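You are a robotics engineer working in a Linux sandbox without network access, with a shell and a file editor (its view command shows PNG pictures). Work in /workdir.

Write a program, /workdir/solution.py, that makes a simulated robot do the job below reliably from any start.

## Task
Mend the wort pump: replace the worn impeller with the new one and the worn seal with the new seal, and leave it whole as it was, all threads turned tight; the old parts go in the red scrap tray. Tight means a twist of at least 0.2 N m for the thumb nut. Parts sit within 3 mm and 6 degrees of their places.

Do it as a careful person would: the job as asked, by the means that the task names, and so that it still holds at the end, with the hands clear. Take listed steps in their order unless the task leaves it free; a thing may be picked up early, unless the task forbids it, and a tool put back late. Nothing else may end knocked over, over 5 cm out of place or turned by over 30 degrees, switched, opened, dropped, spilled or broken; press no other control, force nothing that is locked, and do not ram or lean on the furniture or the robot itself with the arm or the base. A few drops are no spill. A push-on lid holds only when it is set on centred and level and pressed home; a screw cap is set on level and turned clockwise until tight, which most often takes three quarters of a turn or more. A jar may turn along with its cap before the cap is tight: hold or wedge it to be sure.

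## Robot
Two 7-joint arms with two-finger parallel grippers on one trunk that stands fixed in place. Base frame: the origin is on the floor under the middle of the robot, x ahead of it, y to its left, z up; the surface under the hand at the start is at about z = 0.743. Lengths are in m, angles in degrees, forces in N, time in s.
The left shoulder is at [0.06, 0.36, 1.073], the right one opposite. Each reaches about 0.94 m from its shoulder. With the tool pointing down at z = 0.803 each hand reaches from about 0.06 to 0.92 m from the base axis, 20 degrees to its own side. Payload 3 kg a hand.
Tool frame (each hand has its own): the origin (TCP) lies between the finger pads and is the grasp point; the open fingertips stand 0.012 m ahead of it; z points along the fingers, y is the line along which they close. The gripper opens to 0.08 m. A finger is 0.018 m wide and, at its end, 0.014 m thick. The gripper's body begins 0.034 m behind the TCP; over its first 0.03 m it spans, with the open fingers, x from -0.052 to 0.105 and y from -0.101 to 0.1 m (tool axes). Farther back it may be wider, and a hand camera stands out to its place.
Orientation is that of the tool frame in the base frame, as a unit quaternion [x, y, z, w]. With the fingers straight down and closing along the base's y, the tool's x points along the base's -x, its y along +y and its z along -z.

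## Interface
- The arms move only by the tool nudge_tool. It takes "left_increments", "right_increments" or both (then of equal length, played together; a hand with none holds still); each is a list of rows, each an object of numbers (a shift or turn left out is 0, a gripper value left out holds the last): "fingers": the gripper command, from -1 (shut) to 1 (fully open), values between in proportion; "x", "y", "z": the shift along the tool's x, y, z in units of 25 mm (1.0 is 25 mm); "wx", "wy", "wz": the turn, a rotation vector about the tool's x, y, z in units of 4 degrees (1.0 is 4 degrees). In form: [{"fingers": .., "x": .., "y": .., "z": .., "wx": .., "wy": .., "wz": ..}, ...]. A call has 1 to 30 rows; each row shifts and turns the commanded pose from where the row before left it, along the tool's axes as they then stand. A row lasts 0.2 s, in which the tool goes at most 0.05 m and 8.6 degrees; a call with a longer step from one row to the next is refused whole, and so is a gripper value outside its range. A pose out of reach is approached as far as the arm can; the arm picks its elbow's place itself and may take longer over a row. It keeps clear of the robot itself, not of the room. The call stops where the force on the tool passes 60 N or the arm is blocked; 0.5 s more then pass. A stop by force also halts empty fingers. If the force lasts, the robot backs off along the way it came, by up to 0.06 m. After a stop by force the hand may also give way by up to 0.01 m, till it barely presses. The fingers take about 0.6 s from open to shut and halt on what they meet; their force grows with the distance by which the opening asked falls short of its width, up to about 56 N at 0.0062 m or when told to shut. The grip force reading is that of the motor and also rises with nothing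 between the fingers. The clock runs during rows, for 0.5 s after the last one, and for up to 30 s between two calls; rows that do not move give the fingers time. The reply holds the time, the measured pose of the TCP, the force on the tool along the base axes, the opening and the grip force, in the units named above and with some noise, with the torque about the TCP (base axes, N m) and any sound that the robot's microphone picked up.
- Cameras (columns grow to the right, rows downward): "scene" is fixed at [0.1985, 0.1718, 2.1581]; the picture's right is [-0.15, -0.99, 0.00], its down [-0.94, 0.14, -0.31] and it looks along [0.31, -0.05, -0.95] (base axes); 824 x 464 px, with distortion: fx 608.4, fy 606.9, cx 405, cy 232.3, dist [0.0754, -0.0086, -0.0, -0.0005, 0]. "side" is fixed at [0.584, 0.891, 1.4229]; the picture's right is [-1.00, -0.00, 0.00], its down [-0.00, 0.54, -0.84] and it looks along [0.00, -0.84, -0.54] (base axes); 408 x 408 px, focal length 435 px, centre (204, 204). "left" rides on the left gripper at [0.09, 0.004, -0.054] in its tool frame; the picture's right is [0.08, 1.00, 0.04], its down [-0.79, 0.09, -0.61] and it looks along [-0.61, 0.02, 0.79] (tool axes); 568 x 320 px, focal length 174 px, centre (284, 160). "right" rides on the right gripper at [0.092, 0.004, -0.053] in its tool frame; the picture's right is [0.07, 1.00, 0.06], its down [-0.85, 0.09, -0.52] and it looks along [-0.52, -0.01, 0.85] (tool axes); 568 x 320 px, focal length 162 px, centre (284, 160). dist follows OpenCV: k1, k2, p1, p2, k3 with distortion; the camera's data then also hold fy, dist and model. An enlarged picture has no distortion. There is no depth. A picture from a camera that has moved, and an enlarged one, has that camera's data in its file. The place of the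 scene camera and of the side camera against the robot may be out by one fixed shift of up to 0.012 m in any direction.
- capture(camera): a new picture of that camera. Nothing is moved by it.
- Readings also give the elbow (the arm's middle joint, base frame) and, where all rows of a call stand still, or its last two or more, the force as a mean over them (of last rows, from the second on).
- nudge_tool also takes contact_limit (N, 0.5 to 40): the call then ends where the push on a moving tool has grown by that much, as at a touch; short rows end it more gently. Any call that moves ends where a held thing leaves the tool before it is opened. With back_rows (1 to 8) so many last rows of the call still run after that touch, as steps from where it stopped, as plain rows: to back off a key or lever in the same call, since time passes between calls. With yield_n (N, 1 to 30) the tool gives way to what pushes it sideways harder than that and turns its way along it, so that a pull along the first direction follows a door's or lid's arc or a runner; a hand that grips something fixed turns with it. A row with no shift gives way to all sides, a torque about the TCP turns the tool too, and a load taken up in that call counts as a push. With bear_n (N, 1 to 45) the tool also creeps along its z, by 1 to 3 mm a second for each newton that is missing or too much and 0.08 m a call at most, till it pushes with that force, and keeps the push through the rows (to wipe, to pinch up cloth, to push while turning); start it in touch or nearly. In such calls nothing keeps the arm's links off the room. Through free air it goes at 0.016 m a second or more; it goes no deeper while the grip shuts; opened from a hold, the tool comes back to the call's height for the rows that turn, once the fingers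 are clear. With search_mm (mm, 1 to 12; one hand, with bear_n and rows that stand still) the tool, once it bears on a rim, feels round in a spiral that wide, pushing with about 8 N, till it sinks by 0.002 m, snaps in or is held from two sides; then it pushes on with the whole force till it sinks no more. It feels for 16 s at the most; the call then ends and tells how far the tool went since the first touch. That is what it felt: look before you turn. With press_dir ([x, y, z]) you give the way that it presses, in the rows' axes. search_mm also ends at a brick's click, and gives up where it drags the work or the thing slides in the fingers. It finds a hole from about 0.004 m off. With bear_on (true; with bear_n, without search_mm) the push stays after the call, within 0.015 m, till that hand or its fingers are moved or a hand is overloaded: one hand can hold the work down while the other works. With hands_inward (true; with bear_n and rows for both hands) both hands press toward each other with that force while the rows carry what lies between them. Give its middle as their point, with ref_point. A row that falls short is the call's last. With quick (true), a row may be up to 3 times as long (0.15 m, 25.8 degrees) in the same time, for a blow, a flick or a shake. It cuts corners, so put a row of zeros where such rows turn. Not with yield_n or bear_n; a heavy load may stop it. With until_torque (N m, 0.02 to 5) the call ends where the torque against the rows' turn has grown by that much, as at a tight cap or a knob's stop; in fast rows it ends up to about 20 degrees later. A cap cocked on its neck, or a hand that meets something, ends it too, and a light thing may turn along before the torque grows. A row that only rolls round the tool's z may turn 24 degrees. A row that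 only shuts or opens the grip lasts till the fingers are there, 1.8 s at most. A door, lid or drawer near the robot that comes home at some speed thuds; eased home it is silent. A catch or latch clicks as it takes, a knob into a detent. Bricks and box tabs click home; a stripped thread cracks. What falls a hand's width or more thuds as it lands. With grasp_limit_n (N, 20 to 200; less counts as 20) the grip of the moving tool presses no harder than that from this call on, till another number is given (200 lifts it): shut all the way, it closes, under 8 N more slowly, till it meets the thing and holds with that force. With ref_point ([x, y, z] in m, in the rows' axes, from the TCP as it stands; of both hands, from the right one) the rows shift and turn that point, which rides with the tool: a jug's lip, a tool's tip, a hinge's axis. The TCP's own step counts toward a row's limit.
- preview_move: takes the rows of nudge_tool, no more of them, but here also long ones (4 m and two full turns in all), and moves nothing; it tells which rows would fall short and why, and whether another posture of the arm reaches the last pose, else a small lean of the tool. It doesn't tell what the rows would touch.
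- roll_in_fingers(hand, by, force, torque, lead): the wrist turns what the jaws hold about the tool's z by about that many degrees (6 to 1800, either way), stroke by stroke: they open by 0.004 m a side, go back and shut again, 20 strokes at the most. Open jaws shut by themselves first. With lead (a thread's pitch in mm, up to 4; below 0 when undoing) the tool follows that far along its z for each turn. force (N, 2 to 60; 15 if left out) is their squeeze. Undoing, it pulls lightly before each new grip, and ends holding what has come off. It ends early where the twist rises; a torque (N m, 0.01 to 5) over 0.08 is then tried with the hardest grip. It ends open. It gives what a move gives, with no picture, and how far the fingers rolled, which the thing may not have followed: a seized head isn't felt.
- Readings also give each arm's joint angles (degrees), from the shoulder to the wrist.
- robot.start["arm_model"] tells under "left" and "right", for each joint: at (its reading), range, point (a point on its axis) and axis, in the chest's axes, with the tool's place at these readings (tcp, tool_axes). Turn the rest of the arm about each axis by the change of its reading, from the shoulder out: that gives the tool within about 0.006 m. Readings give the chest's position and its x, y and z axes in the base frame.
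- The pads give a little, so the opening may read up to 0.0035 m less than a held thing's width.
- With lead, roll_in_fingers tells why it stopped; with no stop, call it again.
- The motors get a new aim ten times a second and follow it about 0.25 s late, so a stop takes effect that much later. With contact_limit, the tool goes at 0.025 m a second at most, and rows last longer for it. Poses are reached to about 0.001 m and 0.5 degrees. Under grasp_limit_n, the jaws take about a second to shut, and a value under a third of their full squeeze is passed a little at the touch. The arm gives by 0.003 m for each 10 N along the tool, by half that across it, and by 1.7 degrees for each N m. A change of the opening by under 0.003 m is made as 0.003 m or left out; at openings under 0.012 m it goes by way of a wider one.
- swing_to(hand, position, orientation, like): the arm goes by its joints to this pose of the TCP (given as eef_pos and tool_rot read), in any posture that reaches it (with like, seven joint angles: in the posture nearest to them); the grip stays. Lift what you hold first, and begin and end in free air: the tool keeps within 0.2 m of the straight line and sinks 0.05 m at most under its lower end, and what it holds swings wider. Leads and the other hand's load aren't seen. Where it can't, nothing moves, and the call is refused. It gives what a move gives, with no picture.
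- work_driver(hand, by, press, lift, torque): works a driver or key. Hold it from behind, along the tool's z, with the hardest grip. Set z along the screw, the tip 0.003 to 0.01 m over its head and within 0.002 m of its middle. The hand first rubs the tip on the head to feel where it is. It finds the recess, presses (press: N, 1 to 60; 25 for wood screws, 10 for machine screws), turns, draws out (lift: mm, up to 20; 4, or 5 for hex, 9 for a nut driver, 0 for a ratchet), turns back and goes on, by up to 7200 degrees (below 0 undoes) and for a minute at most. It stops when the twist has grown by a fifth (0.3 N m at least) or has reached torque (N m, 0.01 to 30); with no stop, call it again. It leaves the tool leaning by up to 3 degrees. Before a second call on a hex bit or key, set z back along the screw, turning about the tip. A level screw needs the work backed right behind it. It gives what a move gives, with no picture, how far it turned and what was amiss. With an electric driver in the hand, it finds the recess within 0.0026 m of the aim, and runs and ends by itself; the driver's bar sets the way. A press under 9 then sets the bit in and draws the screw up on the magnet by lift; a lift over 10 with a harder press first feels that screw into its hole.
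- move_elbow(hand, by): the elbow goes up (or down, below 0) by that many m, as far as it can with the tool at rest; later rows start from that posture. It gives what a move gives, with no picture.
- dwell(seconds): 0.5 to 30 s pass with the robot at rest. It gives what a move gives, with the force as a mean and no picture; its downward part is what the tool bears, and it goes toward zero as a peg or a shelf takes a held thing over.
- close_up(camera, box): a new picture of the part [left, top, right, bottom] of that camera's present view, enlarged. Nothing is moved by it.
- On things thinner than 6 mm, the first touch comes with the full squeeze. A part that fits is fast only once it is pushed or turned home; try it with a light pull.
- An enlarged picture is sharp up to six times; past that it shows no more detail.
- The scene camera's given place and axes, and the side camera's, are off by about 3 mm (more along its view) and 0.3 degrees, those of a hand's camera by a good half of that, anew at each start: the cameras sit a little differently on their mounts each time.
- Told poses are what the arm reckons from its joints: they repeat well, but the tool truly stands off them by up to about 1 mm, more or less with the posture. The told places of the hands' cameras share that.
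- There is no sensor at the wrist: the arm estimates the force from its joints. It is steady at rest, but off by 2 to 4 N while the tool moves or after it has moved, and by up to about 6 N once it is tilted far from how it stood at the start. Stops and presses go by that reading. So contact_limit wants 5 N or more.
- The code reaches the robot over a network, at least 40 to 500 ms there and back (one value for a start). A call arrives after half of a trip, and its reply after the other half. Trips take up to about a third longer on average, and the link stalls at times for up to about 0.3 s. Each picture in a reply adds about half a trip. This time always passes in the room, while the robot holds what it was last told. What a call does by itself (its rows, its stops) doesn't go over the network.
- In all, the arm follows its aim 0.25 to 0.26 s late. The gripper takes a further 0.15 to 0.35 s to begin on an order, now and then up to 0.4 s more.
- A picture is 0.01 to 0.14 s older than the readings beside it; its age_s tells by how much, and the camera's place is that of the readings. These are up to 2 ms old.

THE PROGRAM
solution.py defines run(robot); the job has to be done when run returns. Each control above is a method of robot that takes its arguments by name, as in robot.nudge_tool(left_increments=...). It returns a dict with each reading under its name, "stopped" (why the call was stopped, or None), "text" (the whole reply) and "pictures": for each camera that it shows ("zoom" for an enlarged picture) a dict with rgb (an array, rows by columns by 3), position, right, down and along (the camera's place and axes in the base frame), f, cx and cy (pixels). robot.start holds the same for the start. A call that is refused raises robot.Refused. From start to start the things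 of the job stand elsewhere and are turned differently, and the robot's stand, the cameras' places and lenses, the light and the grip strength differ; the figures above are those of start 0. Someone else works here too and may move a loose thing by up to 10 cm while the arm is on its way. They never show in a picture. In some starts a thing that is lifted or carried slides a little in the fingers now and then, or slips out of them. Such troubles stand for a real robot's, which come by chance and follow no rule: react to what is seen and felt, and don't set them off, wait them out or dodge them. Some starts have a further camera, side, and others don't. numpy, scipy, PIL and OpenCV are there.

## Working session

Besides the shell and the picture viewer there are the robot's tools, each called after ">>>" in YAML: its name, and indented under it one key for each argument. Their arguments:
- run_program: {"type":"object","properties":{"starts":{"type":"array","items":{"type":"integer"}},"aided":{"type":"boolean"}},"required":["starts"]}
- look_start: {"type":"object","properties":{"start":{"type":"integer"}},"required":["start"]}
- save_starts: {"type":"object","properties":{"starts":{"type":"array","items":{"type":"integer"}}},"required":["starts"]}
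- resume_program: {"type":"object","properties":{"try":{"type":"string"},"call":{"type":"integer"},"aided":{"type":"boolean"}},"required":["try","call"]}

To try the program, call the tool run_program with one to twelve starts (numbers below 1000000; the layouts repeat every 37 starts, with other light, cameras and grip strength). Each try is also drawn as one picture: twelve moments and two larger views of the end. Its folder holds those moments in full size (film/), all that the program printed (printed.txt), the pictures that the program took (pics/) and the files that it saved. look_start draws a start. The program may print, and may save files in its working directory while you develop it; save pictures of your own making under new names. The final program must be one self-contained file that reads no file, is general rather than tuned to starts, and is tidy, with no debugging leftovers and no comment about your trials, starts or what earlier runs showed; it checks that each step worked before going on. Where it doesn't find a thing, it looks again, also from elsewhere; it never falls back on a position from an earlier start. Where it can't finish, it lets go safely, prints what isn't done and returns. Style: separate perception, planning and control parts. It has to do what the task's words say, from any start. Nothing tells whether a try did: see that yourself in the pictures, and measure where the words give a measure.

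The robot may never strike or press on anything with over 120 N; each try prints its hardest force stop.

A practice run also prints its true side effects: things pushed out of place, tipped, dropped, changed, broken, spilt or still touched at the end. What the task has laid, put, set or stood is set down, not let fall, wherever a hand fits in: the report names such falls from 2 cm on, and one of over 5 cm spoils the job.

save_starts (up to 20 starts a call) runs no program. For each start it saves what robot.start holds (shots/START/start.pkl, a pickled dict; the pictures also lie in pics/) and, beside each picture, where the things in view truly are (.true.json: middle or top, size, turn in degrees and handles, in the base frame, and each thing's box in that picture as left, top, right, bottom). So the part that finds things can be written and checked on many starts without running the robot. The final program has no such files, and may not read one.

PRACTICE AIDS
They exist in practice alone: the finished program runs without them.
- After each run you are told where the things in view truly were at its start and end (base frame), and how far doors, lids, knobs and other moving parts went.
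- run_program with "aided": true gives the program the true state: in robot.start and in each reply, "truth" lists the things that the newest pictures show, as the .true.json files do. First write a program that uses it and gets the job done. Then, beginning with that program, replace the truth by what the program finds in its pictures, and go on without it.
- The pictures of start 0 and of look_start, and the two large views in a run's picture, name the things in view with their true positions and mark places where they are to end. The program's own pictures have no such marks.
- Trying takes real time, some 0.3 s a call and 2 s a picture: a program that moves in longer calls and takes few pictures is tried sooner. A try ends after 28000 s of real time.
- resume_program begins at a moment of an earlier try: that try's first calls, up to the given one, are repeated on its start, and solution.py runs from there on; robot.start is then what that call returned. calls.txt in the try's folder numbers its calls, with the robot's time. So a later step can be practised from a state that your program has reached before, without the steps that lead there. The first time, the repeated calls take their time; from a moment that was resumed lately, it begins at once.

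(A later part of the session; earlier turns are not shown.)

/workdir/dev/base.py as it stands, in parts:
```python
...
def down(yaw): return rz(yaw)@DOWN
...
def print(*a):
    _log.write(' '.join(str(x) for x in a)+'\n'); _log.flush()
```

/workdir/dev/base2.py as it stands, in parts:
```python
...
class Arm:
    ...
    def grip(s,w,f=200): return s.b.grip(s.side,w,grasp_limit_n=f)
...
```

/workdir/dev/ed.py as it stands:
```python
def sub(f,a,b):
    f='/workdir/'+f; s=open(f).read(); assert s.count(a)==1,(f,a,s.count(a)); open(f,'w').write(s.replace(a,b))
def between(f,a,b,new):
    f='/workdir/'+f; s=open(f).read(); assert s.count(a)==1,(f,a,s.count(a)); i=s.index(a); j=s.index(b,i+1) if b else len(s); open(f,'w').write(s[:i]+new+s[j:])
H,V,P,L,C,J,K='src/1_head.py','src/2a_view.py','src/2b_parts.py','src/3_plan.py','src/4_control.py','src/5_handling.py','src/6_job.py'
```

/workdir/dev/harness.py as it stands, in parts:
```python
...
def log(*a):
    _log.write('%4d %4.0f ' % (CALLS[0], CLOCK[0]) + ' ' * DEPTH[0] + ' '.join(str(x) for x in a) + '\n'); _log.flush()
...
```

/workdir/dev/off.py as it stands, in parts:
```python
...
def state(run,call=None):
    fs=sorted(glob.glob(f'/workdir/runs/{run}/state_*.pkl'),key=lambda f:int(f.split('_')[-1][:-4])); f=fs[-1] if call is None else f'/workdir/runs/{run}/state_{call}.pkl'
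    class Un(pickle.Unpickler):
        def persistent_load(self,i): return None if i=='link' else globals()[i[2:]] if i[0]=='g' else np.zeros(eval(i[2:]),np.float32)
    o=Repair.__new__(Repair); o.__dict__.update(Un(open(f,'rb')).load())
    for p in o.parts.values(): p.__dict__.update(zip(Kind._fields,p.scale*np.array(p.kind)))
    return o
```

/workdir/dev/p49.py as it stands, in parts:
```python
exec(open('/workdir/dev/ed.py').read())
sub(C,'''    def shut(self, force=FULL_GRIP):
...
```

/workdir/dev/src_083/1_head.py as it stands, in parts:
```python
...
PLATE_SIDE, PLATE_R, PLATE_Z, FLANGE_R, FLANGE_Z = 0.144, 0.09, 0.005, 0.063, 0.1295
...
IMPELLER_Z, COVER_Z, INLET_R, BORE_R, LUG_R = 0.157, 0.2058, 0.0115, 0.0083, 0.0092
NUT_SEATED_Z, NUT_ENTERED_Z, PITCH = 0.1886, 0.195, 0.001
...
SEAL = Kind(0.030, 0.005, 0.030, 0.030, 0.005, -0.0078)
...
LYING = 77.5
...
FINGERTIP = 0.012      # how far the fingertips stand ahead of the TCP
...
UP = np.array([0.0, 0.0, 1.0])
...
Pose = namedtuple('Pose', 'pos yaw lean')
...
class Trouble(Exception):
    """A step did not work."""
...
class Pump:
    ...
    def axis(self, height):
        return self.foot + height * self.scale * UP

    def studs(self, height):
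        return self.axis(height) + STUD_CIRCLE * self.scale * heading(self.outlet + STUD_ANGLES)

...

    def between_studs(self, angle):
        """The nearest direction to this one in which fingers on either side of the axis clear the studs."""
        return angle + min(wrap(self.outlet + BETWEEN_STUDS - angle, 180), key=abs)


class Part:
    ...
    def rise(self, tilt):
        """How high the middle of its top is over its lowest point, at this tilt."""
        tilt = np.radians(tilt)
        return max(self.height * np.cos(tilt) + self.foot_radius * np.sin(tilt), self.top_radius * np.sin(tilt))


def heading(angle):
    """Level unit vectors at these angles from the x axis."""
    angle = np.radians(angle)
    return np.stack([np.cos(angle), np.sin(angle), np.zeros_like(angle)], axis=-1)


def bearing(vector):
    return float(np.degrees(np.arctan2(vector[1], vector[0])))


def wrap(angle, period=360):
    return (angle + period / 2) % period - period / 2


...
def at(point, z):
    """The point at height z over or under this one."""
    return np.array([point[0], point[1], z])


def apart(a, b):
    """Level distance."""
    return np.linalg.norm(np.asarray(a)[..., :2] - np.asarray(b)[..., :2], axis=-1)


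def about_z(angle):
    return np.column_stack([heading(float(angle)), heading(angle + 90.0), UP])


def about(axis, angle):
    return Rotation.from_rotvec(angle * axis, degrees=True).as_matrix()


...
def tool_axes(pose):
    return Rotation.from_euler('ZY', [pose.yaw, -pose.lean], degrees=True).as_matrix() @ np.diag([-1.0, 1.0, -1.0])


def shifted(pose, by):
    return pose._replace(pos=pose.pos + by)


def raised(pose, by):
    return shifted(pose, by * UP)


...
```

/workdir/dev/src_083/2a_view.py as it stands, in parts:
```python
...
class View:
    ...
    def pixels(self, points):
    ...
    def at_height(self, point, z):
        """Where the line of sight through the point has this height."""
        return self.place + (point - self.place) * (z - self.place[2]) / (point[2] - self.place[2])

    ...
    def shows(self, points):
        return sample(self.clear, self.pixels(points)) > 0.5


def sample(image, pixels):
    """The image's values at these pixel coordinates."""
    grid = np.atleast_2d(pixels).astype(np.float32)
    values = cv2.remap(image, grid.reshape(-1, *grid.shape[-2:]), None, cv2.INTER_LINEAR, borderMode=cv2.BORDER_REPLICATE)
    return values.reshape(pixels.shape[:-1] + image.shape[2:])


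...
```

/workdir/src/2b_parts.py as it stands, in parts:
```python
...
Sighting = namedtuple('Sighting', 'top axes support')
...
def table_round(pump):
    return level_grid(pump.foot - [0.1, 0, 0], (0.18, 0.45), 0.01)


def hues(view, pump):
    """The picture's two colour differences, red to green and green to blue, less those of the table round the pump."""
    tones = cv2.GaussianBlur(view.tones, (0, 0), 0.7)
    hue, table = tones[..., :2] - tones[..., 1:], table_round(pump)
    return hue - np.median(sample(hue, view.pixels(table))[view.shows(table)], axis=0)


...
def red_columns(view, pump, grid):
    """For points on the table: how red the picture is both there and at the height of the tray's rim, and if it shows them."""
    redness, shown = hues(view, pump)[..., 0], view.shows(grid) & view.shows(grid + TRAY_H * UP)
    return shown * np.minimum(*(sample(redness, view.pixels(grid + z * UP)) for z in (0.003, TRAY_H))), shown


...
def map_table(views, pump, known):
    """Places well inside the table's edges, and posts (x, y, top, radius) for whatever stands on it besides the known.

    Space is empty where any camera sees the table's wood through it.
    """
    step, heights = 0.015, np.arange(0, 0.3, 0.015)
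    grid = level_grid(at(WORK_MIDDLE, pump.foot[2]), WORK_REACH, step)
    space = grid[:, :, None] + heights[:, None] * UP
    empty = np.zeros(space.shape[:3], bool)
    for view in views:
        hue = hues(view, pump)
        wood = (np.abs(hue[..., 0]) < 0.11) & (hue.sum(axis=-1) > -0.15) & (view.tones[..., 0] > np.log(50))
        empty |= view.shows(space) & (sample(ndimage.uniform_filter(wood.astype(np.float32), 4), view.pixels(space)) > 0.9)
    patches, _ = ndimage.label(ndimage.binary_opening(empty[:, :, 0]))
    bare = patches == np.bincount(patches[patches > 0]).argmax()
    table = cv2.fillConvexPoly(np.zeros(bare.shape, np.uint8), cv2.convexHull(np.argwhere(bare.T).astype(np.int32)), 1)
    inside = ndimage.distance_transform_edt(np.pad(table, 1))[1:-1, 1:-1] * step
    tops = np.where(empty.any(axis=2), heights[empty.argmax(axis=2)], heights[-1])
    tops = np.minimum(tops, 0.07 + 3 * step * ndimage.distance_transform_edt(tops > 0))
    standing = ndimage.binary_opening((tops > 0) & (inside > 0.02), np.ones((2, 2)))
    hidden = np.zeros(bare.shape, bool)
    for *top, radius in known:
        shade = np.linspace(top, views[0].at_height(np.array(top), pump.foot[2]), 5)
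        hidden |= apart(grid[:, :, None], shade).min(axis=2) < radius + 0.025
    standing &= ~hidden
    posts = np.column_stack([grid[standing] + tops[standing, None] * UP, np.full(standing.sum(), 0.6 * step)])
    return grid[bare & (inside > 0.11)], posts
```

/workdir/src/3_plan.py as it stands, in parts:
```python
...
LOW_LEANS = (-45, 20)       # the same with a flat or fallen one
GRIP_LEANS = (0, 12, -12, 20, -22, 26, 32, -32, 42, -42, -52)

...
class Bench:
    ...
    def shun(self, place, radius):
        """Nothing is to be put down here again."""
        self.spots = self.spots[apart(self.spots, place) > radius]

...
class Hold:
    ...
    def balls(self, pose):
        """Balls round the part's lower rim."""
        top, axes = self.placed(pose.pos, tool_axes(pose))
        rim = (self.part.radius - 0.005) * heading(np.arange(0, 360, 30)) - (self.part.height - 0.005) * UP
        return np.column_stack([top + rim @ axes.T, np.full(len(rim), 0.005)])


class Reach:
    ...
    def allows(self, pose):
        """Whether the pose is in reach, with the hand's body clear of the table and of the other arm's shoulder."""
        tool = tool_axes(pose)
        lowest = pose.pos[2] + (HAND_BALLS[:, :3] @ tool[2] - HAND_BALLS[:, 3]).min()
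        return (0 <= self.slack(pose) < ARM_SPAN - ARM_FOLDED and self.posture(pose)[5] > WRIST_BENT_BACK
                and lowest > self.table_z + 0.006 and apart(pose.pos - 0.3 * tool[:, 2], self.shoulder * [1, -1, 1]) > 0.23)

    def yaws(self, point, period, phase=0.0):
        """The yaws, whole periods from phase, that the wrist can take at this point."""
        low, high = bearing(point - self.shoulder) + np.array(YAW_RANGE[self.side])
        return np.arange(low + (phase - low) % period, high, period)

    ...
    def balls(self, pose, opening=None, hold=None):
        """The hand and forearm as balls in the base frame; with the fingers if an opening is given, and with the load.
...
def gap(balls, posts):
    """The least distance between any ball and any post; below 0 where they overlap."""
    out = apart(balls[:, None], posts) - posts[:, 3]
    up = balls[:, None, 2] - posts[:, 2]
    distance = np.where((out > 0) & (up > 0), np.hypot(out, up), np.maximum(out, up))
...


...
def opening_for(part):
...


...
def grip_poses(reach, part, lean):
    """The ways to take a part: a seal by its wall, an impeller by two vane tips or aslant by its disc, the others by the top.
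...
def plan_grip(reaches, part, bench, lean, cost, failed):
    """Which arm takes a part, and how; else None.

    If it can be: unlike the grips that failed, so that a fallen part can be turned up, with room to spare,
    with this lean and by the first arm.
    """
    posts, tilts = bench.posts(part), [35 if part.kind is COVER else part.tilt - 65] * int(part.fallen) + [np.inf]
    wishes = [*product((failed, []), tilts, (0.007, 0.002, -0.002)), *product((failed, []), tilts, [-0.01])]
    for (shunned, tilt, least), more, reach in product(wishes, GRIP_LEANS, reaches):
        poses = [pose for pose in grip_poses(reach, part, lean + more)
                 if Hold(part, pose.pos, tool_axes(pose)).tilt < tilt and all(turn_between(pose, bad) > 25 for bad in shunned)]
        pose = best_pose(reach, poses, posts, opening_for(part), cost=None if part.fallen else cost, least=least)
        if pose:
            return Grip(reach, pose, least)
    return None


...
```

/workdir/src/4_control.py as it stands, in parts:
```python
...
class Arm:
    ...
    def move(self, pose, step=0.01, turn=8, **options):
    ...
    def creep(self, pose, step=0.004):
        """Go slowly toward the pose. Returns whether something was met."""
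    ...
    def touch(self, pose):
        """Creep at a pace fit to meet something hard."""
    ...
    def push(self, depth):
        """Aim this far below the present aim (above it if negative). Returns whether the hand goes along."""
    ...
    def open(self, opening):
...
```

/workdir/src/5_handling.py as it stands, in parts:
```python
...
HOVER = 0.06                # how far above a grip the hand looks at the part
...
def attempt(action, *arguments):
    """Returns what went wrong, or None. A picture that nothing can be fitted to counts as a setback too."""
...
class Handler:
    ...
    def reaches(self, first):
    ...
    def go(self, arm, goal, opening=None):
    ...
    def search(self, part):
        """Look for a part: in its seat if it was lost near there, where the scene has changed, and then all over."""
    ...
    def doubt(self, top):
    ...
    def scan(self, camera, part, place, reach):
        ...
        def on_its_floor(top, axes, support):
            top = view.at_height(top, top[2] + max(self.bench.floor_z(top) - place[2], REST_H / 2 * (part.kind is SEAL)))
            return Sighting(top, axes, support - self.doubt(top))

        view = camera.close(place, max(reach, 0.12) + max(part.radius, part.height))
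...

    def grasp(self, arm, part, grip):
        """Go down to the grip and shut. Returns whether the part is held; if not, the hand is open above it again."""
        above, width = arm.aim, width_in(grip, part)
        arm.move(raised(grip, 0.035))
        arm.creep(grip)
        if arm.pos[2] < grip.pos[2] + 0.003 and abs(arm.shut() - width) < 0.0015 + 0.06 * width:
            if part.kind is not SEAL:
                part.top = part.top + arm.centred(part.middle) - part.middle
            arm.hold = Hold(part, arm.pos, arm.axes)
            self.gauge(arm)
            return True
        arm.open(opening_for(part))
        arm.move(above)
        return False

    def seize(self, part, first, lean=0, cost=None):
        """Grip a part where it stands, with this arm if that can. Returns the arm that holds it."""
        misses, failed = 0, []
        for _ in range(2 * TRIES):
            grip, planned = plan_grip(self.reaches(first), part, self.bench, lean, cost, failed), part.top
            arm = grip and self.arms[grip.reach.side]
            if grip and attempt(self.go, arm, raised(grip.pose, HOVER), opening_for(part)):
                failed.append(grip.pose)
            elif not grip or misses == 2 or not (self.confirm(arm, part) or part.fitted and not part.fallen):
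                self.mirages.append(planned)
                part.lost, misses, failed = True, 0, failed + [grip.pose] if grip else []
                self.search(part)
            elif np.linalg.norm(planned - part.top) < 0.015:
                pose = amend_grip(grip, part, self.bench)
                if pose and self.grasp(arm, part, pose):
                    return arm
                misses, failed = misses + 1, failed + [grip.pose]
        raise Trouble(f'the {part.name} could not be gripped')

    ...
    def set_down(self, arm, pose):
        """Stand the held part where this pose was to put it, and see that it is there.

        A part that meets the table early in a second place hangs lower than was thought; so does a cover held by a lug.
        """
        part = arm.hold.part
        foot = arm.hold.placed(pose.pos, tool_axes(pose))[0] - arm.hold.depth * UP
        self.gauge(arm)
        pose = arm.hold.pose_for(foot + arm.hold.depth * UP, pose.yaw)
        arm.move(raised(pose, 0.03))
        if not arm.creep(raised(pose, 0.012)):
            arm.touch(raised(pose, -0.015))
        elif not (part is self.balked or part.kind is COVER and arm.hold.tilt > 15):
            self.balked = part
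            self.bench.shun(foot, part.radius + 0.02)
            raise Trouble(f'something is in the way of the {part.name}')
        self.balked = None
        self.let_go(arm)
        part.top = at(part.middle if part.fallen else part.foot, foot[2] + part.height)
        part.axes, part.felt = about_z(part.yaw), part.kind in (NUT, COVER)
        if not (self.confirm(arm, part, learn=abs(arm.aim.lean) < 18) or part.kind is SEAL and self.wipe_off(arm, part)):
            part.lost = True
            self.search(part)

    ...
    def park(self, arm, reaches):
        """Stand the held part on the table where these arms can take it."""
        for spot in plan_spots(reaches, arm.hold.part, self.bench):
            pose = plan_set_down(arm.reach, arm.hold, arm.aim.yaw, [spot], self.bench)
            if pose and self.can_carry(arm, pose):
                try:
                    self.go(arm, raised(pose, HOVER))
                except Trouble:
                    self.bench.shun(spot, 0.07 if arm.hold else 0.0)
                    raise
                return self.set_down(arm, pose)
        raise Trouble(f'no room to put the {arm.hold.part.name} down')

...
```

```bash
cd /workdir; cat > dev/t2.py <<'E'
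exec(open('/workdir/dev/off.py').read())
import re
D=[];n=0
for pat in ('06*_*','07[345]_*','08[25]_*','094_*'):
  for run in sorted(glob.glob('/workdir/runs/'+pat)):
    if not os.path.exists(run+'/state_0.pkl'): continue
    try: o=state(run.split('/')[-1]); foot=o.hands.bench.pump.foot; sc=o.hands.bench.pump.scale
    except Exception as e: continue
    n+=1; L=open(run+'/log.txt').read().split('\n')
    for i,l in enumerate(L):
        m=re.match(r'(\d+) TROUBLE the (.*) slipped',l)
        if not m: continue
        for k in L[i+1:]:
            q=re.match(r'(\d+) accept True '+m[2]+r' \[(.*?)\] tilt (\d+)/(\d+) ERR \[(.*?)\]',k)
            if q:
                p=np.array(q[2].split(),float)-np.array(q[5].split(),float)/1000
                if p[2]<foot[2]+0.06: D.append((apart(p,foot),bearing(p-foot),m[2],q[4],run.split('/')[-1],m[1]))
                break
D.sort(); print(n,len(D))
for d in D[:22]: print('%.3f %4.0f'%d[:2],*d[2:])
print(np.histogram([d[0] for d in D],[0,.08,.1,.12,.14,.16,.2,.25,.3,.4,1])[0])
E
python3 dev/t2.py
```

```text
76 0
[0 0 0 0 0 0 0 0 0 0]
```

```bash
cd /workdir; grep -m2 -A6 slipped runs/094_start105/log.txt | cut -c1-200; cat dev/l.sh
```

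```text
 165  319 TROUBLE the nut 2 slipped out of the fingers
 173  330 accept True  nut 2 [0.561 0.08  0.743] tilt 76/77 ERR [ 0.9  0.2 -0.3] mv [  51.    52.5 -253.6]  search 0.90
 173  330 ===== take nut 2 off
 173  330 ===== take nut 3 off
 226  422 gauge  l y75 l0 w25.5 nut 3 [0.622 0.123 0.942] tilt 0/0 ERR [0.7 1.  0.8] mv [0. 0. 0.]  sup 0.97
 229  427 gauge  l y60 l0 w25.5 nut 3 [0.456 0.14  0.813] tilt 0/0 ERR [ 0.6  0.8 -0.1] mv [0. 0. 0.]  sup 0.97
 231  430 !SLID thumb nut [ 1.1  0.4 19.3] [ -0.1 -18.5  33.7] tilt 0 0
 231  430 TROUBLE the nut 3 slipped out of the fingers
 239  441 accept True  nut 3 [0.472 0.129 0.752] tilt 0/0 ERR [ 0.2 -0.6  0. ] mv [ 16.2  -9.9 -15.1]  search 1.00
 239  441 ===== take nut 3 off
 239  441 ===== take the cover off
 242  447 accept True  cover [0.664 0.152 0.903] tilt 0/0 ERR [ 0.5 -0.5  0.5] dy -0.5 mv [ 0.3 -0.7  0. ]  confirm 0.86
 246  453  gauge  l y-79 l0 w23.0 cover [0.664 0.152 0.903] tilt 0/0 ERR [0.3 0.3 0.5] dy -0.3 mv [0. 0. 0.]  sup 0.81
 246  453 grasp True l y-79 l0 w23.0 cover [0.664 0.152 0.903] tilt 0/0 ERR [0.3 0.3 0.5] dy -0.3   
# l.sh RUN FROM TO [grep]
awk -v a=$2 -v b=$3 '$1>=a && $1<=b' /workdir/runs/$1/log.txt | grep -E "${4:-.}" | sed 's/  */ /g; s/\[ /[/g; s/ \]/]/g; s/ mv \[0. 0. 0.\]//; s/^ *\([0-9]*\) [0-9]* /\1 /' | cut -c1-${W:-135}
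```

```bash
cd /workdir; sed -i "s|L=open(run+'/log.txt').read().split('\\\\n')|L=[re.sub(r'^ *(\\\\d+) +\\\\d+ +',r'\\\\1 ',re.sub(' +',' ',l)) for l in open(run+'/log.txt')]|" dev/t2.py; python3 dev/t2.py
```

```text
76 64
0.084    1 new seal 6 074_start43 482
0.113  124 new impeller 0 082_start78 388
0.113   96 new seal 180 094_start101 572
0.115  146 nut 1 180 094_start105 454
0.118   95 new impeller 0 082_start70 349
0.120   86 new seal 0 085_start94 383
0.127 -145 nut 2 77 094_start105 165
0.135 -113 worn seal 0 074_start52 341
0.139  139 nut 2 180 082_start82 552
0.150   87 new impeller 0 074_start52 378
0.154  124 new impeller 180 074_start43 396
0.157  -89 nut 1 77 060_start2 513
0.160  -76 worn impeller 89 094_start104 303
0.163  157 worn impeller 0 075_start50 248
0.166 -151 nut 3 89 085_start94 700
0.170  -68 new impeller 77 082_start82 322
0.174  148 new impeller 77 074_start48 333
0.185  157 nut 3 77 085_start62 561
0.185  101 new impeller 77 082_start77 320
0.190 -118 nut 1 77 082_start70 567
0.192  139 new impeller 77 074_start43 363
0.194 -173 nut 3 0 094_start105 231
[ 0  1  5  3  3 16 10 12 13  1]
```

```bash
cd /workdir; cp -r src dev/src_094; cat > dev/p50.py <<'E'
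exec(open('/workdir/dev/ed.py').read())
sub(P,'''    Space is empty where any camera sees the table's wood through it.
''','''    Space is empty where any camera sees the table's wood through it. The floor may have the same hue, but is darker.
''')
sub(P,'''    empty = np.zeros(space.shape[:3], bool)
    for view in views:
        hue = hues(view, pump)
        wood = (np.abs(hue[..., 0]) < 0.11) & (hue.sum(axis=-1) > -0.15) & (view.tones[..., 0] > np.log(50))
        empty |= view.shows(space) & (sample(ndimage.uniform_filter(wood.astype(np.float32), 4), view.pixels(space)) > 0.9)
    patches, _ = ndimage.label(ndimage.binary_opening(empty[:, :, 0]))
    bare = patches == np.bincount(patches[patches > 0]).argmax()
    table = cv2.fillConvexPoly(np.zeros(bare.shape, np.uint8), cv2.convexHull(np.argwhere(bare.T).astype(np.int32)), 1)
''','''    empty, lit = np.zeros((2, *space.shape[:3]), bool)
    for view in views:
        red, yellow, light = tints(view, pump)
        wood = (np.abs(red) < 0.11) & (red + yellow > -0.15) & (view.tones[..., 0] > np.log(50))
        for seen, mask in ((empty, wood), (lit, wood & (light > -0.45))):
            seen |= view.shows(space) & (sample(ndimage.uniform_filter(mask.astype(np.float32), 4), view.pixels(space)) > 0.9)
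    bare, (patches, _) = ndimage.binary_opening(empty[:, :, 0]), ndimage.label(ndimage.binary_opening(lit[:, :, 0]))
    largest = np.argwhere(patches.T == np.bincount(patches[patches > 0]).argmax())
    table = cv2.fillConvexPoly(np.zeros(bare.shape, np.uint8), cv2.convexHull(largest.astype(np.int32)), 1)
''')
sub(P,'''def hues(view, pump):
    """The picture's two colour differences, red to green and green to blue, less those of the table round the pump."""
    tones = cv2.GaussianBlur(view.tones, (0, 0), 0.7)
    hue, table = tones[..., :2] - tones[..., 1:], table_round(pump)
    return hue - np.median(sample(hue, view.pixels(table))[view.shows(table)], axis=0)
''','''def tints(view, pump):
    """How much redder, yellower and lighter the picture is than the table round the pump."""
    tones, table = cv2.GaussianBlur(view.tones, (0, 0), 0.7), table_round(pump)
    red, green, blue = np.moveaxis(tones - np.median(sample(tones, view.pixels(table))[view.shows(table)], axis=0), -1, 0)
    return red - green, green - blue, red
''')
sub(P,"hues(view, pump)[..., 0]","tints(view, pump)[0]")
sub(L,"GRIP_LEANS = (0, 12, -12, 20, -22, 26, 32, -32, 42, -42, -52)","GRIP_LEANS = (0, 12, -12, 16, 20, -22, 26, 32, -32, 42, -42, -52, -60)")
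sub(L,'''    for (shunned, tilt, least), more, reach in product(wishes, GRIP_LEANS, reaches):
        poses = [pose for pose in grip_poses(reach, part, lean + more)
''','''    leans = sorted({lean, *GRIP_LEANS}, key=lambda other: abs(other - lean))
    for (shunned, tilt, least), lean, reach in product(wishes, leans, reaches):
        poses = [pose for pose in grip_poses(reach, part, lean)
''')
sub(H,'''    def between_studs(self, angle):''','''    def hides(self, point, view):
        """Whether the pump's body is in the way of this view of a point."""
        flange = self.axis(FLANGE_Z)
        sight = np.linspace(point, view.at_height(point, flange[2]), 6)
        return bool(point[2] < flange[2] - 0.03 and apart(sight, flange).min() < 0.9 * FLANGE_R * self.scale)

    def between_studs(self, angle):''')
sub(J,'''            return Sighting(top, axes, support - self.doubt(top))
''','''            hidden = self.bench.pump.hides(top - part.height / 2 * axes[:, 2], view)
            return Sighting(top, axes, 0.0 if hidden else support - self.doubt(top))
''')
sub(J,'''    def grasp(self, arm, part, grip):''','''    def hover(self, arm, part, grip):
        """Bring the open hand over a grip. Where it may not have room, it feels its way down."""
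        above, cramped = raised(grip.pose, HOVER), grip.room < 0
        self.go(arm, raised(above, 0.12 * cramped), opening_for(part))
        if cramped and arm.creep(above) and not arm.push(0.004):
            arm.move(raised(arm.aim, 0.03))
            raise Trouble(f'there is no room over the {part.name}')
        if cramped:
            arm.creep(above)

    def grasp(self, arm, part, grip):''')
sub(J,"arm.move(raised(grip, 0.035))\n        arm.creep(grip)","arm.move(raised(grip, HOVER - 0.012))\n        arm.creep(grip)")
sub(J,'''            if grip and attempt(self.go, arm, raised(grip.pose, HOVER), opening_for(part)):
                failed.append(grip.pose)
''','''            if grip and misses < 2 and attempt(self.hover, arm, part, grip):
                misses, failed = misses + 1, failed + [grip.pose]
''')
E
python3 dev/p50.py; grep -n "hues" src/*.py
cat > dev/t3.py <<'E'
exec(open('/workdir/dev/off.py').read())
rng=np.random.default_rng(0)
runs=[r.split('/')[-1] for r in sorted(glob.glob('/workdir/runs/094_*'))]
for name in ('nut 1','new impeller','new seal'):
  for d in (0.075,0.09,0.105,0.12):
    res=[]
    for run in runs:
        o=state(run); h=o.hands; b=h.bench; p=o.parts[name]; b.clutter=b.clutter[b.clutter[:,0]>0.35]
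        b.parts=[p]
        if name=='nut 1':
            c=o.parts['cover']; c.top,c.axes=c.seat.top,about_z(c.seat.yaw); b.parts.append(c)
        for k in range(1):
            tilt=rng.choice([0,LYING,LYING,180]) if p.kind is not SEAL else 0
            p.axes=about_z(rng.uniform(0,360))@about(heading(90.0),-tilt); p.fitted=False
            m=b.pump.foot+d*heading(rng.uniform(0,360)); p.top=m+p.rise(tilt)*UP+at(p.axes[:,2],0)*p.height/2
            g=plan_grip(h.reaches(h.fitter),p,b,0,None,[])
            res.append('--' if not g else '%d'%(g.room*1000))
    print(name,d,res,flush=True)
E
time python3 dev/t3.py
```

```text
nut 1 0.075 ['--', '--', '--', '--', '--', '--', '--', '--', '-10', '--', '--', '--']
nut 1 0.09 ['-10', '--', '--', '2', '-10', '--', '-2', '-10', '-10', '2', '--', '--']
nut 1 0.105 ['--', '2', '--', '2', '7', '7', '-10', '7', '7', '7', '--', '-10']
nut 1 0.12 ['--', '--', '--', '7', '7', '2', '--', '-2', '7', '-2', '--', '--']
new impeller 0.075 ['--', '-10', '--', '-2', '7', '-10', '-10', '-2', '-10', '-10', '-2', '--']
new impeller 0.09 ['-10', '7', '-10', '-10', '-10', '7', '-10', '2', '2', '-10', '--', '7']
new impeller 0.105 ['-2', '7', '--', '7', '7', '7', '7', '7', '7', '7', '-2', '7']
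new impeller 0.12 ['--', '2', '7', '7', '7', '7', '2', '7', '7', '-2', '7', '--']
new seal 0.075 ['--', '-10', '-10', '--', '-10', '-10', '-10', '-10', '-10', '-10', '-10', '-10']
new seal 0.09 ['-2', '-10', '--', '-2', '-2', '-10', '-10', '--', '-2', '-2', '2', '-2']
new seal 0.105 ['2', '-2', '7', '7', '7', '7', '7', '7', '7', '7', '7', '7']
new seal 0.12 ['7', '7', '-2', '7', '7', '7', '7', '7', '7', '-2', '-10', '--']
real	4m48.489s
user	4m41.498s
sys	0m1.431s
```

```bash
cd /workdir; cat > dev/p51.py <<'E'
exec(open('/workdir/dev/ed.py').read())
sub(J,'''        if cramped and arm.creep(above) and not arm.push(0.004):
            arm.move(raised(arm.aim, 0.03))
            raise Trouble(f'there is no room over the {part.name}')
        if cramped:
            arm.creep(above)
''','''        if cramped and arm.creep(above):
            arm.move(raised(arm.aim, 0.03))
            raise Trouble(f'there is no room over the {part.name}')
''')
sub(J,'''        """Stand the held part on the table where these arms can take it."""
''','''        """Stand the held part on the table where these arms can take it, and not where it has just been."""
        self.bench.shun(arm.hold.part.middle, 0.025)
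''')
E
python3 dev/p51.py; cat dev/harness.py | head -120; cat dev/x23.py; python3 - <<'E'
import glob,re
n=0;miss=[]
for f in sorted(glob.glob('/workdir/runs/0[89]*_*/raw.txt')):
    L=open(f).read().split('\n')
    for i,l in enumerate(L):
        if re.search(r'dz= *2[67]\.\d',l) and '[7]' in l:
            n+=1
            if 'grown' not in l and 'touch' not in l and 'contact' not in l: miss.append((f.split('/')[-2],l[:150]))
print(n,len(miss)); print(*miss[:8],sep='\n')
E
```

```text
# ---- development only
import pickle, traceback, time, copy, os, sys
np.set_printoptions(suppress=True, precision=4, linewidth=200)
_log = open('log.txt', 'w'); TRUTH = {}; FRESH = set(); CALLS = [0]; CLOCK = [0]; REP = [None]; DEPTH = [0]; AGE = {}
def log(*a):
    _log.write('%4d %4.0f ' % (CALLS[0], CLOCK[0]) + ' ' * DEPTH[0] + ' '.join(str(x) for x in a) + '\n'); _log.flush()
mm = lambda v: (np.asarray(v, float) * 1000).round(1)
def tname(part): return 'thumb nut' if part.kind == NUT else 'pump cover' if part.kind == COVER else part.name
def tmid(t):
    c = np.array(t.get('centre', t.get('top')))
    if t['name'] == 'pump cover' and t['tilt'] < 10: c = c - 0.0063 * heading(t['yaw'])
    return c
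def true_of(part):
    ts = TRUTH.get(tname(part))
    if not ts or part.top is None: return None
    return min(ts, key=lambda t: np.linalg.norm(tmid(t) - part.middle))
def vs(part):
    t = true_of(part)
    if part.top is None: return part.name + ' nowhere'
    s = f'{part.name} {part.middle.round(3)} tilt {part.tilt:.0f}'
    if t is None: return s
    dy = wrap(part.yaw - t['yaw'] - 23, 60) if part.kind == IMPELLER else wrap(part.yaw - t['yaw']) if part.kind == COVER else 0
    return s + f'/{t["tilt"]} ERR {mm(part.middle - tmid(t))}' + (f' dy {dy:.1f}' if dy else '') + ('' if tname(part) in FRESH else ' (stale)')
T0 = time.time(); CAP = [1600, 45]
INHAND = {}; SUP = ['']
def note(rep):
    tr = rep.get('truth')
    if not tr: return
    if isinstance(tr, dict): tr = tr.get('things', [])
    new = {}
    for t in tr: new.setdefault(t['name'], []).append(t)
    arms = list(REP[0].hands.arms.values()) if REP[0] else []
    for n, ts in new.items():
        if n in TRUTH and len(ts) <= len(TRUTH[n]):
            for t in ts:
                o = min(TRUTH[n], key=lambda o: np.linalg.norm(tmid(o) - tmid(t)))
                if np.linalg.norm(tmid(o) - tmid(t)) > 0.006 and all(np.linalg.norm(a.pos - tmid(t)) > 0.05 for a in arms): log('!MOVED', n, tmid(o), '->', tmid(t), o['yaw'], t['yaw'], t.get('tilt'))
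    TRUTH.update(new); FRESH.clear(); FRESH.update(new)
    for a in arms:
        if a.hold and tname(a.hold.part) in FRESH:
            t = min(TRUTH[tname(a.hold.part)], key=lambda t: np.linalg.norm(tmid(t) - a.pos)); loc = (tmid(t) - a.pos) @ a.axes
            if np.linalg.norm(loc) < 0.06:
                if a.side in INHAND and (np.linalg.norm(loc - INHAND[a.side][0]) > 0.0022 or abs(t['tilt'] - INHAND[a.side][1]) > 2): log('!SLID', t['name'], mm(INHAND[a.side][0]), mm(loc), 'tilt', INHAND[a.side][1], t['tilt']); del INHAND[a.side]
                INHAND.setdefault(a.side, (loc, t['tilt']))
        elif not a.hold: INHAND.pop(a.side, None)
def nut_yaw(p):
    ts = [t for t in TRUTH.get('thumb nut', []) if np.linalg.norm(tmid(t) - p) < 0.04]
    return 'ny=%.0f ' % ts[0]['yaw'] if ts else ''
_call = Link.call; _raw = open('raw.txt', 'w')
def call(self, name, **k):
    if CALLS[0] - (RESUME[1] if RESUME else 0) > CAP[0] or time.time() - T0 > 60 * CAP[1]: log('TROUBLE cap reached'); raise Missing('cap reached')
    CALLS[0] += 1
    try: rep = _call(self, name, **k)
    except Refusal as e: CALLS[0] -= 1; log('REFUSED', str(e)[:120], str(k)[:100]); raise
    CLOCK[0] = self.readings['clock']; note(rep)
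    side = 'left' if 'left_increments' in k else 'right'; r = self.readings
    if name == 'nudge_tool':
        rows = k[side + '_increments']
        _raw.write(f"{CALLS[0]} {side[0]} n={len(rows)} dz={sum(q.get('z', 0) for q in rows) * 25:.1f} wz={sum(q.get('wz', 0) for q in rows) * 4:.0f} f={rows[0].get('fingers', '')!s:.5} {[v for n, v in k.items() if 'incr' not in n]} p={r[side + '_eef_pos']} F={r[side + '_ft_force']} T={r[side + '_torque'][2]} w={r[side + '_width']} q={np.round(r[side + '_joint angles'])[[0, 1, 2, 6]].astype(int)} {nut_yaw(r[side + '_eef_pos'])}{(rep['stopped'] or '')[29:90]}\n"); _raw.flush()
    for l in rep.get('text', '').split('\n'):
        if 'out of reach' in l or 'passed its limit' in l or 'sound' in l.lower() or 'heard' in l.lower() or 'search_mm' in k and ('felt' in l or 'search' in l): log('TEXT', l[:250])
    return rep
Link.call = call
_cview = Camera._view
def cview(self, picture):
    v = _cview(self, picture); v.call = CALLS[0]; v.cam = self.name; return v
Camera._view = cview
def plain(x):
    if isinstance(x, View):
        d = {k: v for k, v in x.__dict__.items() if k in ('place', 'axes', 'focal', 'centre', 'dist', 'hand', 'call', 'cam')}; d['shape'] = x.rgb.shape; return ('@View', d)
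    if isinstance(x, tuple) and hasattr(x, '_fields'): return ('@' + type(x).__name__, [plain(v) for v in x])
    if isinstance(x, (Part, Pump, Bench, Hold, Reach)): return ('@' + type(x).__name__, plain(x.__dict__))
    if isinstance(x, dict): return {k: plain(v) for k, v in x.items()}
    if isinstance(x, (list, tuple)): return type(x)(plain(v) for v in x)
    return x
def record(fn):
    f = globals()[fn]
    def g(*a, **k):
        args = plain(a + tuple(k.values())); t0 = time.process_time(); out = f(*a, **k)
        with open('rec.pkl', 'ab') as h: pickle.dump(dict(fn=fn, args=args, out=plain(out), truth=copy.deepcopy(TRUTH), fresh=set(FRESH), call=CALLS[0]), h)
        if isinstance(out, list) and out and isinstance(out[0], Sighting): SUP[:] = ['sup %.2f' % out[0].support]
        return out
    globals()[fn] = g
for fn in [n for n in list(globals()) if n.startswith('find_') and n != 'find_part'] + ['measure_pump', 'map_table']: record(fn)
STALL = [0]; _press = Arm.press
def press(self, *a):
    out = _press(self, *a); STALL[0] = self.pos[2]; return out
Arm.press = press
def trace(cls, name):
    f = getattr(cls, name)
    def g(self, *a, **k):
        part = next((x for x in a if isinstance(x, Part)), None) or next((x.hold.part for x in a if isinstance(x, Arm) and x.hold), None)
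        arm = next((x for x in a if isinstance(x, Arm)), None); before = part and part.top; DEPTH[0] += 1
        try: out = f(self, *a, **k)
        finally: DEPTH[0] -= 1
        arm = out if isinstance(out, Arm) else arm
        log(name, out if isinstance(out, (bool, np.bool_)) else round(out, 4) if isinstance(out, float) else mm(out) if isinstance(out, np.ndarray) else '', f'{arm.side[0]} y{arm.aim.yaw:.0f} l{arm.aim.lean:.0f} w{arm.width * 1000:.1f}' if arm else '', vs(part) if part else '', 'mv %s' % mm(part.top - before) if name in ('accept', 'gauge') and before is not None else '', 'z %.1f' % (1000 * (STALL[0] - a[0].pos[2])) if name == 'press_home' else '', SUP[0] if name == 'gauge' else sys._getframe(1).f_code.co_name + ' %.2f' % max([s.support for s in a[1]] + [0]) if name == 'accept' else '')
        return out
    setattr(cls, name, g)
for n in ('accept', 'gauge', 'grasp', 'check_tray', 'feel_height'):
    if hasattr(Handler, n): trace(Handler, n)
for n in ('enter', 'wind_down', 'lift_seal', 'shove_seal', 'feel_gaps', 'level_seal', 'centre_seal', 'press_home'):
    if hasattr(Repair, n): trace(Repair, n)
class Pk(pickle.Pickler):
    def persistent_id(self, o):
        if isinstance(o, Link): return 'link'
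        if isinstance(o, type) and globals().get(o.__name__) is o: return 'g:' + o.__name__
        if isinstance(o, Kind): return 'g:' + next(n for n in ('NUT', 'COVER', 'IMPELLER', 'SEAL') if globals()[n] == o)
        if isinstance(o, np.ndarray) and o.ndim > 1 and o.size > 100000: return 'z:' + repr(o.shape)
def save_state(rep):
    with open('state_%d.pkl' % CALLS[0], 'wb') as h: Pk(h).dump(rep.__dict__)
def load_state(path, link):
    class Un(pickle.Unpickler):
        def persistent_load(self, i): return link if i == 'link' else globals()[i[2:]] if i[0] == 'g' else np.zeros(eval(i[2:]), np.float32)
    return Un(open(path, 'rb')).load()
_attempt = attempt
def attempt(action, *a):
    def g(*a):
        try: action(*a)
def run(robot):
    link=Link(robot); link.readings['arm_model']=pickle.load(open('/workdir/shots/0/start.pkl','rb'))['arm_model']
    arm=Arm(link,'left')
    def where(t):
        link.call('capture',camera='left'); s=TRUTH['worn seal'][0]; print(t,mm((tmid(s)-arm.pos)@arm.axes),s['tilt'],s['centre'],arm.width)
    arm.move(raised(arm.aim,-0.05)); where('low')
    arm.touch(raised(arm.aim,-0.02)); arm.push(0.003); where('pressed')
    arm.open(0.03); where('opened')
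    arm.move(raised(arm.aim,0.012)); where('up')
    arm.open(0.02); where('narrow')
    arm.open(0.045); where('45')
454 454
('081_start62', '536 l n=15 dz=26.3 wz=0 f= [7] p=[0.7134, 0.2667, 0.9179] F=[0.6, 0.5, 1.7] T=0.18 w=0.0534 q=[ -4  30  14 -68] : the force on the tool changed by as ')
('081_start62', '951 l n=15 dz=26.1 wz=0 f= [7] p=[0.7131, 0.2663, 0.9186] F=[0.8, -0.5, 1.8] T=0.14 w=0.0534 q=[ -10   31   21 -112] : the force on the tool changed b')
('082_start62', '89 l n=16 dz=27.0 wz=0 f= [7] p=[0.6647, 0.0655, 0.7925] F=[-0.3, -1.7, 2.2] T=0.07 w=0.0276 q=[ 50  48 -27  74] ny=95 : the force on the tool changed')
('082_start62', '146 l n=16 dz=27.0 wz=0 f= [7] p=[0.5296, 0.3642, 0.7915] F=[-0.2, -1.0, -0.3] T=0.1 w=0.027 q=[ 46  29 -40  57] ny=163 : the force on the tool change')
('082_start62', '217 l n=16 dz=27.0 wz=0 f= [7] p=[0.5602, 0.1255, 0.7913] F=[1.0, -2.1, 1.8] T=0.22 w=0.0273 q=[ 58  34 -30  72] ny=-33 : the force on the tool change')
('082_start62', '236 l n=16 dz=27.0 wz=0 f= [7] p=[0.4235, 0.2308, 0.8043] F=[0.5, -1.6, -3.8] T=0.05 w=0.0246 q=[ 14  10   4 -59] : the force on the tool changed by a')
('082_start62', '257 l n=16 dz=27.0 wz=0 f= [7] p=[0.6584, -0.1578, 0.8] F=[0.5, -0.9, 1.9] T=0.08 w=0.0471 q=[38 69  6 27] : the force on the tool changed by as much ')
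('082_start70', '88 l n=16 dz=27.0 wz=0 f= [7] p=[0.5153, -0.0252, 0.7767] F=[0.0, 0.0, 1.6] T=0.17 w=0.0268 q=[ 70  41 -29  63] ny=74 : the force on the tool changed ')
```

```bash
cd /workdir; diff -r src dev/src_094 | head -120; python3 - <<'E'
import glob,re
n=0;miss=[]
for f in sorted(glob.glob('/workdir/runs/0[789]*_*/raw.txt')):
    L=open(f).read().split('\n')
    for i,l in enumerate(L):
        if re.search(r'dz=27\.0',l) and '[7]' in l:
            n+=1
            if 'changed' not in l: miss.append((f.split('/')[-2],l[:170]))
print(n,len(miss)); print(*miss[:12],sep='\n')
E
sed -n 120,200p dev/harness.py
```

```text
diff -r src/1_head.py dev/src_094/1_head.py
83,88d82
<     def hides(self, point, view):
<         """Whether the pump's body is in the way of this view of a point."""
<         flange = self.axis(FLANGE_Z)
<         sight = np.linspace(point, view.at_height(point, flange[2]), 6)
<         return bool(point[2] < flange[2] - 0.03 and apart(sight, flange).min() < 0.9 * FLANGE_R * self.scale)
< 
diff -r src/2b_parts.py dev/src_094/2b_parts.py
267,271c267,271
< def tints(view, pump):
<     """How much redder, yellower and lighter the picture is than the table round the pump."""
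<     tones, table = cv2.GaussianBlur(view.tones, (0, 0), 0.7), table_round(pump)
<     red, green, blue = np.moveaxis(tones - np.median(sample(tones, view.pixels(table))[view.shows(table)], axis=0), -1, 0)
<     return red - green, green - blue, red
---
> def hues(view, pump):
>     """The picture's two colour differences, red to green and green to blue, less those of the table round the pump."""
>     tones = cv2.GaussianBlur(view.tones, (0, 0), 0.7)
>     hue, table = tones[..., :2] - tones[..., 1:], table_round(pump)
>     return hue - np.median(sample(hue, view.pixels(table))[view.shows(table)], axis=0)
286c286
<     redness, shown = tints(view, pump)[0], view.shows(grid) & view.shows(grid + TRAY_H * UP)
---
>     redness, shown = hues(view, pump)[..., 0], view.shows(grid) & view.shows(grid + TRAY_H * UP)
323c323
<     Space is empty where any camera sees the table's wood through it. The floor may have the same hue, but is darker.
---
>     Space is empty where any camera sees the table's wood through it.
328c328
<     empty, lit = np.zeros((2, *space.shape[:3]), bool)
---
>     empty = np.zeros(space.shape[:3], bool)
330,336c330,335
<         red, yellow, light = tints(view, pump)
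<         wood = (np.abs(red) < 0.11) & (red + yellow > -0.15) & (view.tones[..., 0] > np.log(50))
<         for seen, mask in ((empty, wood), (lit, wood & (light > -0.45))):
<             seen |= view.shows(space) & (sample(ndimage.uniform_filter(mask.astype(np.float32), 4), view.pixels(space)) > 0.9)
<     bare, (patches, _) = ndimage.binary_opening(empty[:, :, 0]), ndimage.label(ndimage.binary_opening(lit[:, :, 0]))
<     largest = np.argwhere(patches.T == np.bincount(patches[patches > 0]).argmax())
<     table = cv2.fillConvexPoly(np.zeros(bare.shape, np.uint8), cv2.convexHull(largest.astype(np.int32)), 1)
---
>         hue = hues(view, pump)
>         wood = (np.abs(hue[..., 0]) < 0.11) & (hue.sum(axis=-1) > -0.15) & (view.tones[..., 0] > np.log(50))
>         empty |= view.shows(space) & (sample(ndimage.uniform_filter(wood.astype(np.float32), 4), view.pixels(space)) > 0.9)
>     patches, _ = ndimage.label(ndimage.binary_opening(empty[:, :, 0]))
>     bare = patches == np.bincount(patches[patches > 0]).argmax()
>     table = cv2.fillConvexPoly(np.zeros(bare.shape, np.uint8), cv2.convexHull(np.argwhere(bare.T).astype(np.int32)), 1)
diff -r src/3_plan.py dev/src_094/3_plan.py
10c10
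< GRIP_LEANS = (0, 12, -12, 16, 20, -22, 26, 32, -32, 42, -42, -52, -60)
---
> GRIP_LEANS = (0, 12, -12, 20, -22, 26, 32, -32, 42, -42, -52)
307,309c307,308
<     leans = sorted({lean, *GRIP_LEANS}, key=lambda other: abs(other - lean))
<     for (shunned, tilt, least), lean, reach in product(wishes, leans, reaches):
<         poses = [pose for pose in grip_poses(reach, part, lean)
---
>     for (shunned, tilt, least), more, reach in product(wishes, GRIP_LEANS, reaches):
>         poses = [pose for pose in grip_poses(reach, part, lean + more)
diff -r src/5_handling.py dev/src_094/5_handling.py
220,221c220
<             hidden = self.bench.pump.hides(top - part.height / 2 * axes[:, 2], view)
<             return Sighting(top, axes, 0.0 if hidden else support - self.doubt(top))
---
>             return Sighting(top, axes, support - self.doubt(top))
266,273d264
<     def hover(self, arm, part, grip):
<         """Bring the open hand over a grip. Where it may not have room, it feels its way down."""
<         above, cramped = raised(grip.pose, HOVER), grip.room < 0
<         self.go(arm, raised(above, 0.12 * cramped), opening_for(part))
<         if cramped and arm.creep(above):
<             arm.move(raised(arm.aim, 0.03))
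<             raise Trouble(f'there is no room over the {part.name}')
< 
277c268
<         arm.move(raised(grip, HOVER - 0.012))
---
>         arm.move(raised(grip, 0.035))
295,296c286,287
<             if grip and misses < 2 and attempt(self.hover, arm, part, grip):
<                 misses, failed = misses + 1, failed + [grip.pose]
---
>             if grip and attempt(self.go, arm, raised(grip.pose, HOVER), opening_for(part)):
>                 failed.append(grip.pose)
358,359c349
<         """Stand the held part on the table where these arms can take it, and not where it has just been."""
<         self.bench.shun(arm.hold.part.middle, 0.025)
---
>         """Stand the held part on the table where these arms can take it."""
715 7
('074_start42', '449 l n=15 dz=27.0 wz=0 f= [7] p=[0.7293, 0.2232, 0.9281] F=[-1.0, 1.7, 4.2] T=-0.13 w=0.0249 q=[ 32  35 -24  87] ny=171 ')
('074_start48', '102 l n=16 dz=27.0 wz=0 f= [7] p=[0.56, 0.0953, 0.7889] F=[-0.2, -1.0, 3.4] T=0.1 w=0.026 q=[ 51  33 -22  76] ny=10  the force on the tool passed its limit at 60 N (the r')
('074_start50', '736 l n=16 dz=27.0 wz=0 f= [7] p=[0.6726, 0.0439, 0.9325] F=[-3.3, 2.4, 5.5] T=-0.05 w=0.027 q=[ 45  35 -21  89] ny=13 ')
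('074_start52', '588 l n=15 dz=27.0 wz=0 f= [7] p=[0.7416, 0.0401, 0.9331] F=[-2.9, -1.1, 4.8] T=0.28 w=0.025 q=[ 34  46 -13  91] ny=-3 ')
('082_start70', '607 l n=16 dz=27.0 wz=0 f= [7] p=[0.6797, 0.1326, 0.9336] F=[-2.2, 1.5, 7.9] T=0.05 w=0.0262 q=[27 28 -7 93] ny=173 ')
('082_start77', '551 l n=15 dz=27.0 wz=0 f= [7] p=[0.6682, 0.2448, 0.9301] F=[-2.8, 0.1, 8.7] T=0.3 w=0.0263 q=[ 44  26 -35  83] ny=-15 ')
('094_start97', '571 l n=16 dz=27.0 wz=0 f= [7] p=[0.722, 0.1067, 0.9255] F=[-3.9, -0.8, 4.7] T=0.15 w=0.0238 q=[ 37  39 -20  88] ny=-14 ')
        try: action(*a)
        except Trouble as t: log('TROUBLE', t); raise
        except Exception: log('CRASH', traceback.format_exc()); raise
    return _attempt(g, *a)
_steps = Repair.steps; RESUME = None; UNTIL = None; HOOK = {}
_init = Repair.__init__
def init(self, robot):
    if not RESUME: return _init(self, robot)
    self.__dict__.update(load_state('/workdir/runs/%s/state_%d.pkl' % RESUME[:2], Link(robot))); CALLS[0] = RESUME[1]
    import glob
    for p in self.parts.values(): p.__dict__.update(zip(Kind._fields, p.scale * np.array(p.kind)))
    ov = getattr(self.hands, 'overview', None); run = '/workdir/runs/' + RESUME[0]
    if ov is None:
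        with open(run + '/rec.pkl', 'rb') as h:
            rs = [pickle.load(h) for _ in range(6)]
        ov = View.__new__(View); ov.__dict__.update([r for r in rs if r['fn'] == 'map_table'][-1]['args'][0][0][1])
    if not hasattr(ov, 'file'):
        cs = [int(l.split()[0]) for l in open(run + '/calls.txt') if 'capture' in l or 'close_up' in l]
        fs = sorted([f for f in glob.glob(run + '/pics/*.png') if '/000_' not in f.split('pics')[1]], key=lambda f: int(os.path.basename(f).split('_')[0]))
        ov.file = dict(zip(cs[::-1], fs[::-1]))[ov.call]
    ov.rgb = cv2.imread(ov.file)[:, :, ::-1].astype(np.float32); self.hands.overview = ov
Repair.__init__ = init
def steps(self):
    REP[0] = self; link = self.hands.scene.link; note(link.robot.start)
    def wrap_step(title, f):
        def g(*a):
            DEPTH[0] = 0; log('=====', title); save_state(self)
            if title in HOOK: HOOK[title](self)
            f(*a)
            if title.startswith('survey') and TRUTH:
                log('pump', self.pump.foot, round(self.pump.scale, 4), round(self.pump.outlet, 1), 'table err', mm(self.pump.foot[2] - TRUTH['new impeller'][0]['foot_top_z'][0]), 'fitter', self.fitter.side, 'clutter', len(self.bench.clutter))
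                for p in self.bench.parts: log('  ', vs(p))
        return g
    out = [(t, wrap_step(t, f), *a) for t, f, *a in _steps(self)]; titles = [s[0] for s in out]
    return out[titles.index(RESUME[2]) if RESUME else 0:titles.index(UNTIL) + 1 if UNTIL else None]
Repair.steps = steps
```

```bash
cd /workdir; python3 - <<'E'
exec(open('/workdir/dev/ed.py').read())
sub(J,"arm.touch(raised(pose, -0.015))\n        elif","arm.touch(raised(pose, -0.04))\n        elif")
E
cat > dev/t3.py <<'E'
exec(open('/workdir/dev/off.py').read())
rng=np.random.default_rng(0)
runs=[r.split('/')[-1] for r in sorted(glob.glob('/workdir/runs/094_*'))]
S={run:state(run) for run in runs}
def best(h,poses,posts,op):
    return max([gap(r.balls(p,op),posts) for r,p in poses if r.allows(p)],default=-0.099)
for name in ('nut 1','new impeller'):
  for d in (0.09,0.105,0.12,0.14):
    res=[]
    for run in runs:
        o=S[run]; h=o.hands; b=h.bench; p=o.parts[name]; b.clutter=b.clutter[:0]
        b.parts=[p]; extra=np.zeros((0,4)); s=b.pump.scale
        if name=='nut 1':
            c=o.parts['cover']; c.top,c.axes=c.seat.top,about_z(c.seat.yaw)
            extra=np.array([(*c.top,INLET_R*s),(*c.top-0.036*s*UP,0.031*s),(*c.top-0.044*s*UP+0.062*s*heading(c.yaw),0.01*s)]+[(*q,0.014*s) for q in b.pump.studs(NUT_SEATED_Z)[1:]])
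        tilt=rng.choice([0,LYING,LYING,LYING,180])
        p.axes=about_z(rng.uniform(0,360))@about(heading(90.0),-tilt); p.fitted=False; a=rng.uniform(0,360)
        m=b.pump.foot+d*heading(a); p.top=m+p.rise(tilt)*UP+at(p.axes[:,2],0)*p.height/2
        posts=np.vstack([b.posts(p)[:7],extra]); R=h.reaches(h.fitter)
        g=best(h,[(r,q) for r in R for l in GRIP_LEANS for q in grip_poses(r,p,l)],posts,opening_for(p))
        t='' 
        if g<-0.002:
            tip=m+0.014*UP
            f=best(h,[(r,shifted(q,-tool_axes(q)@(0.008*np.sign(l),0,FINGERTIP))) for r in R for l in GRIP_LEANS for y in r.yaws(tip,15) for q in [Pose(tip,y,l)]],posts,0.0)
            t='(t%d a%d free %d)'%(tilt,wrap(a),f*1000)
        res.append('%d'%(g*1000)+t)
    print(name,d,' '.join(res),flush=True)
E
time python3 dev/t3.py
```

```text
nut 1 0.09 10 -8(t77 a-67 free 2) -5(t77 a-97 free 0) -8(t180 a-23 free -8) -3(t77 a-51 free 7) 12 13 10 7 13 -53(t77 a-6 free -28) -3(t77 a-125 free 11)
nut 1 0.105 26 5 -8(t77 a-39 free 1) 10 12 1 5 3 3 11 4 -28(t0 a18 free -28)
nut 1 0.12 1 17 -28(t180 a-20 free -31) 18 38 30 8 36 36 12 -44(t77 a-24 free -28) 17
nut 1 0.14 27 -25(t180 a-6 free -26) -22(t180 a-9 free -25) 39 45 25 -7(t77 a-24 free -5) 34 52 47 -11(t0 a23 free -7) -99(t77 a24 free -25)
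new impeller 0.09 1 8 0 4 18 9 5 10 4 7 11 9
new impeller 0.105 23 22 25 7 7 14 6 11 13 -5(t77 a-43 free 15) -22(t77 a-14 free -26) 30
new impeller 0.12 9 36 -9(t180 a-32 free -5) 34 23 16 33 22 40 23 4 32
new impeller 0.14 31 33 40 30 44 38 30 31 54 23 51 -99(t77 a-4 free -67)
real	0m6.709s
user	0m6.181s
sys	0m0.221s
```

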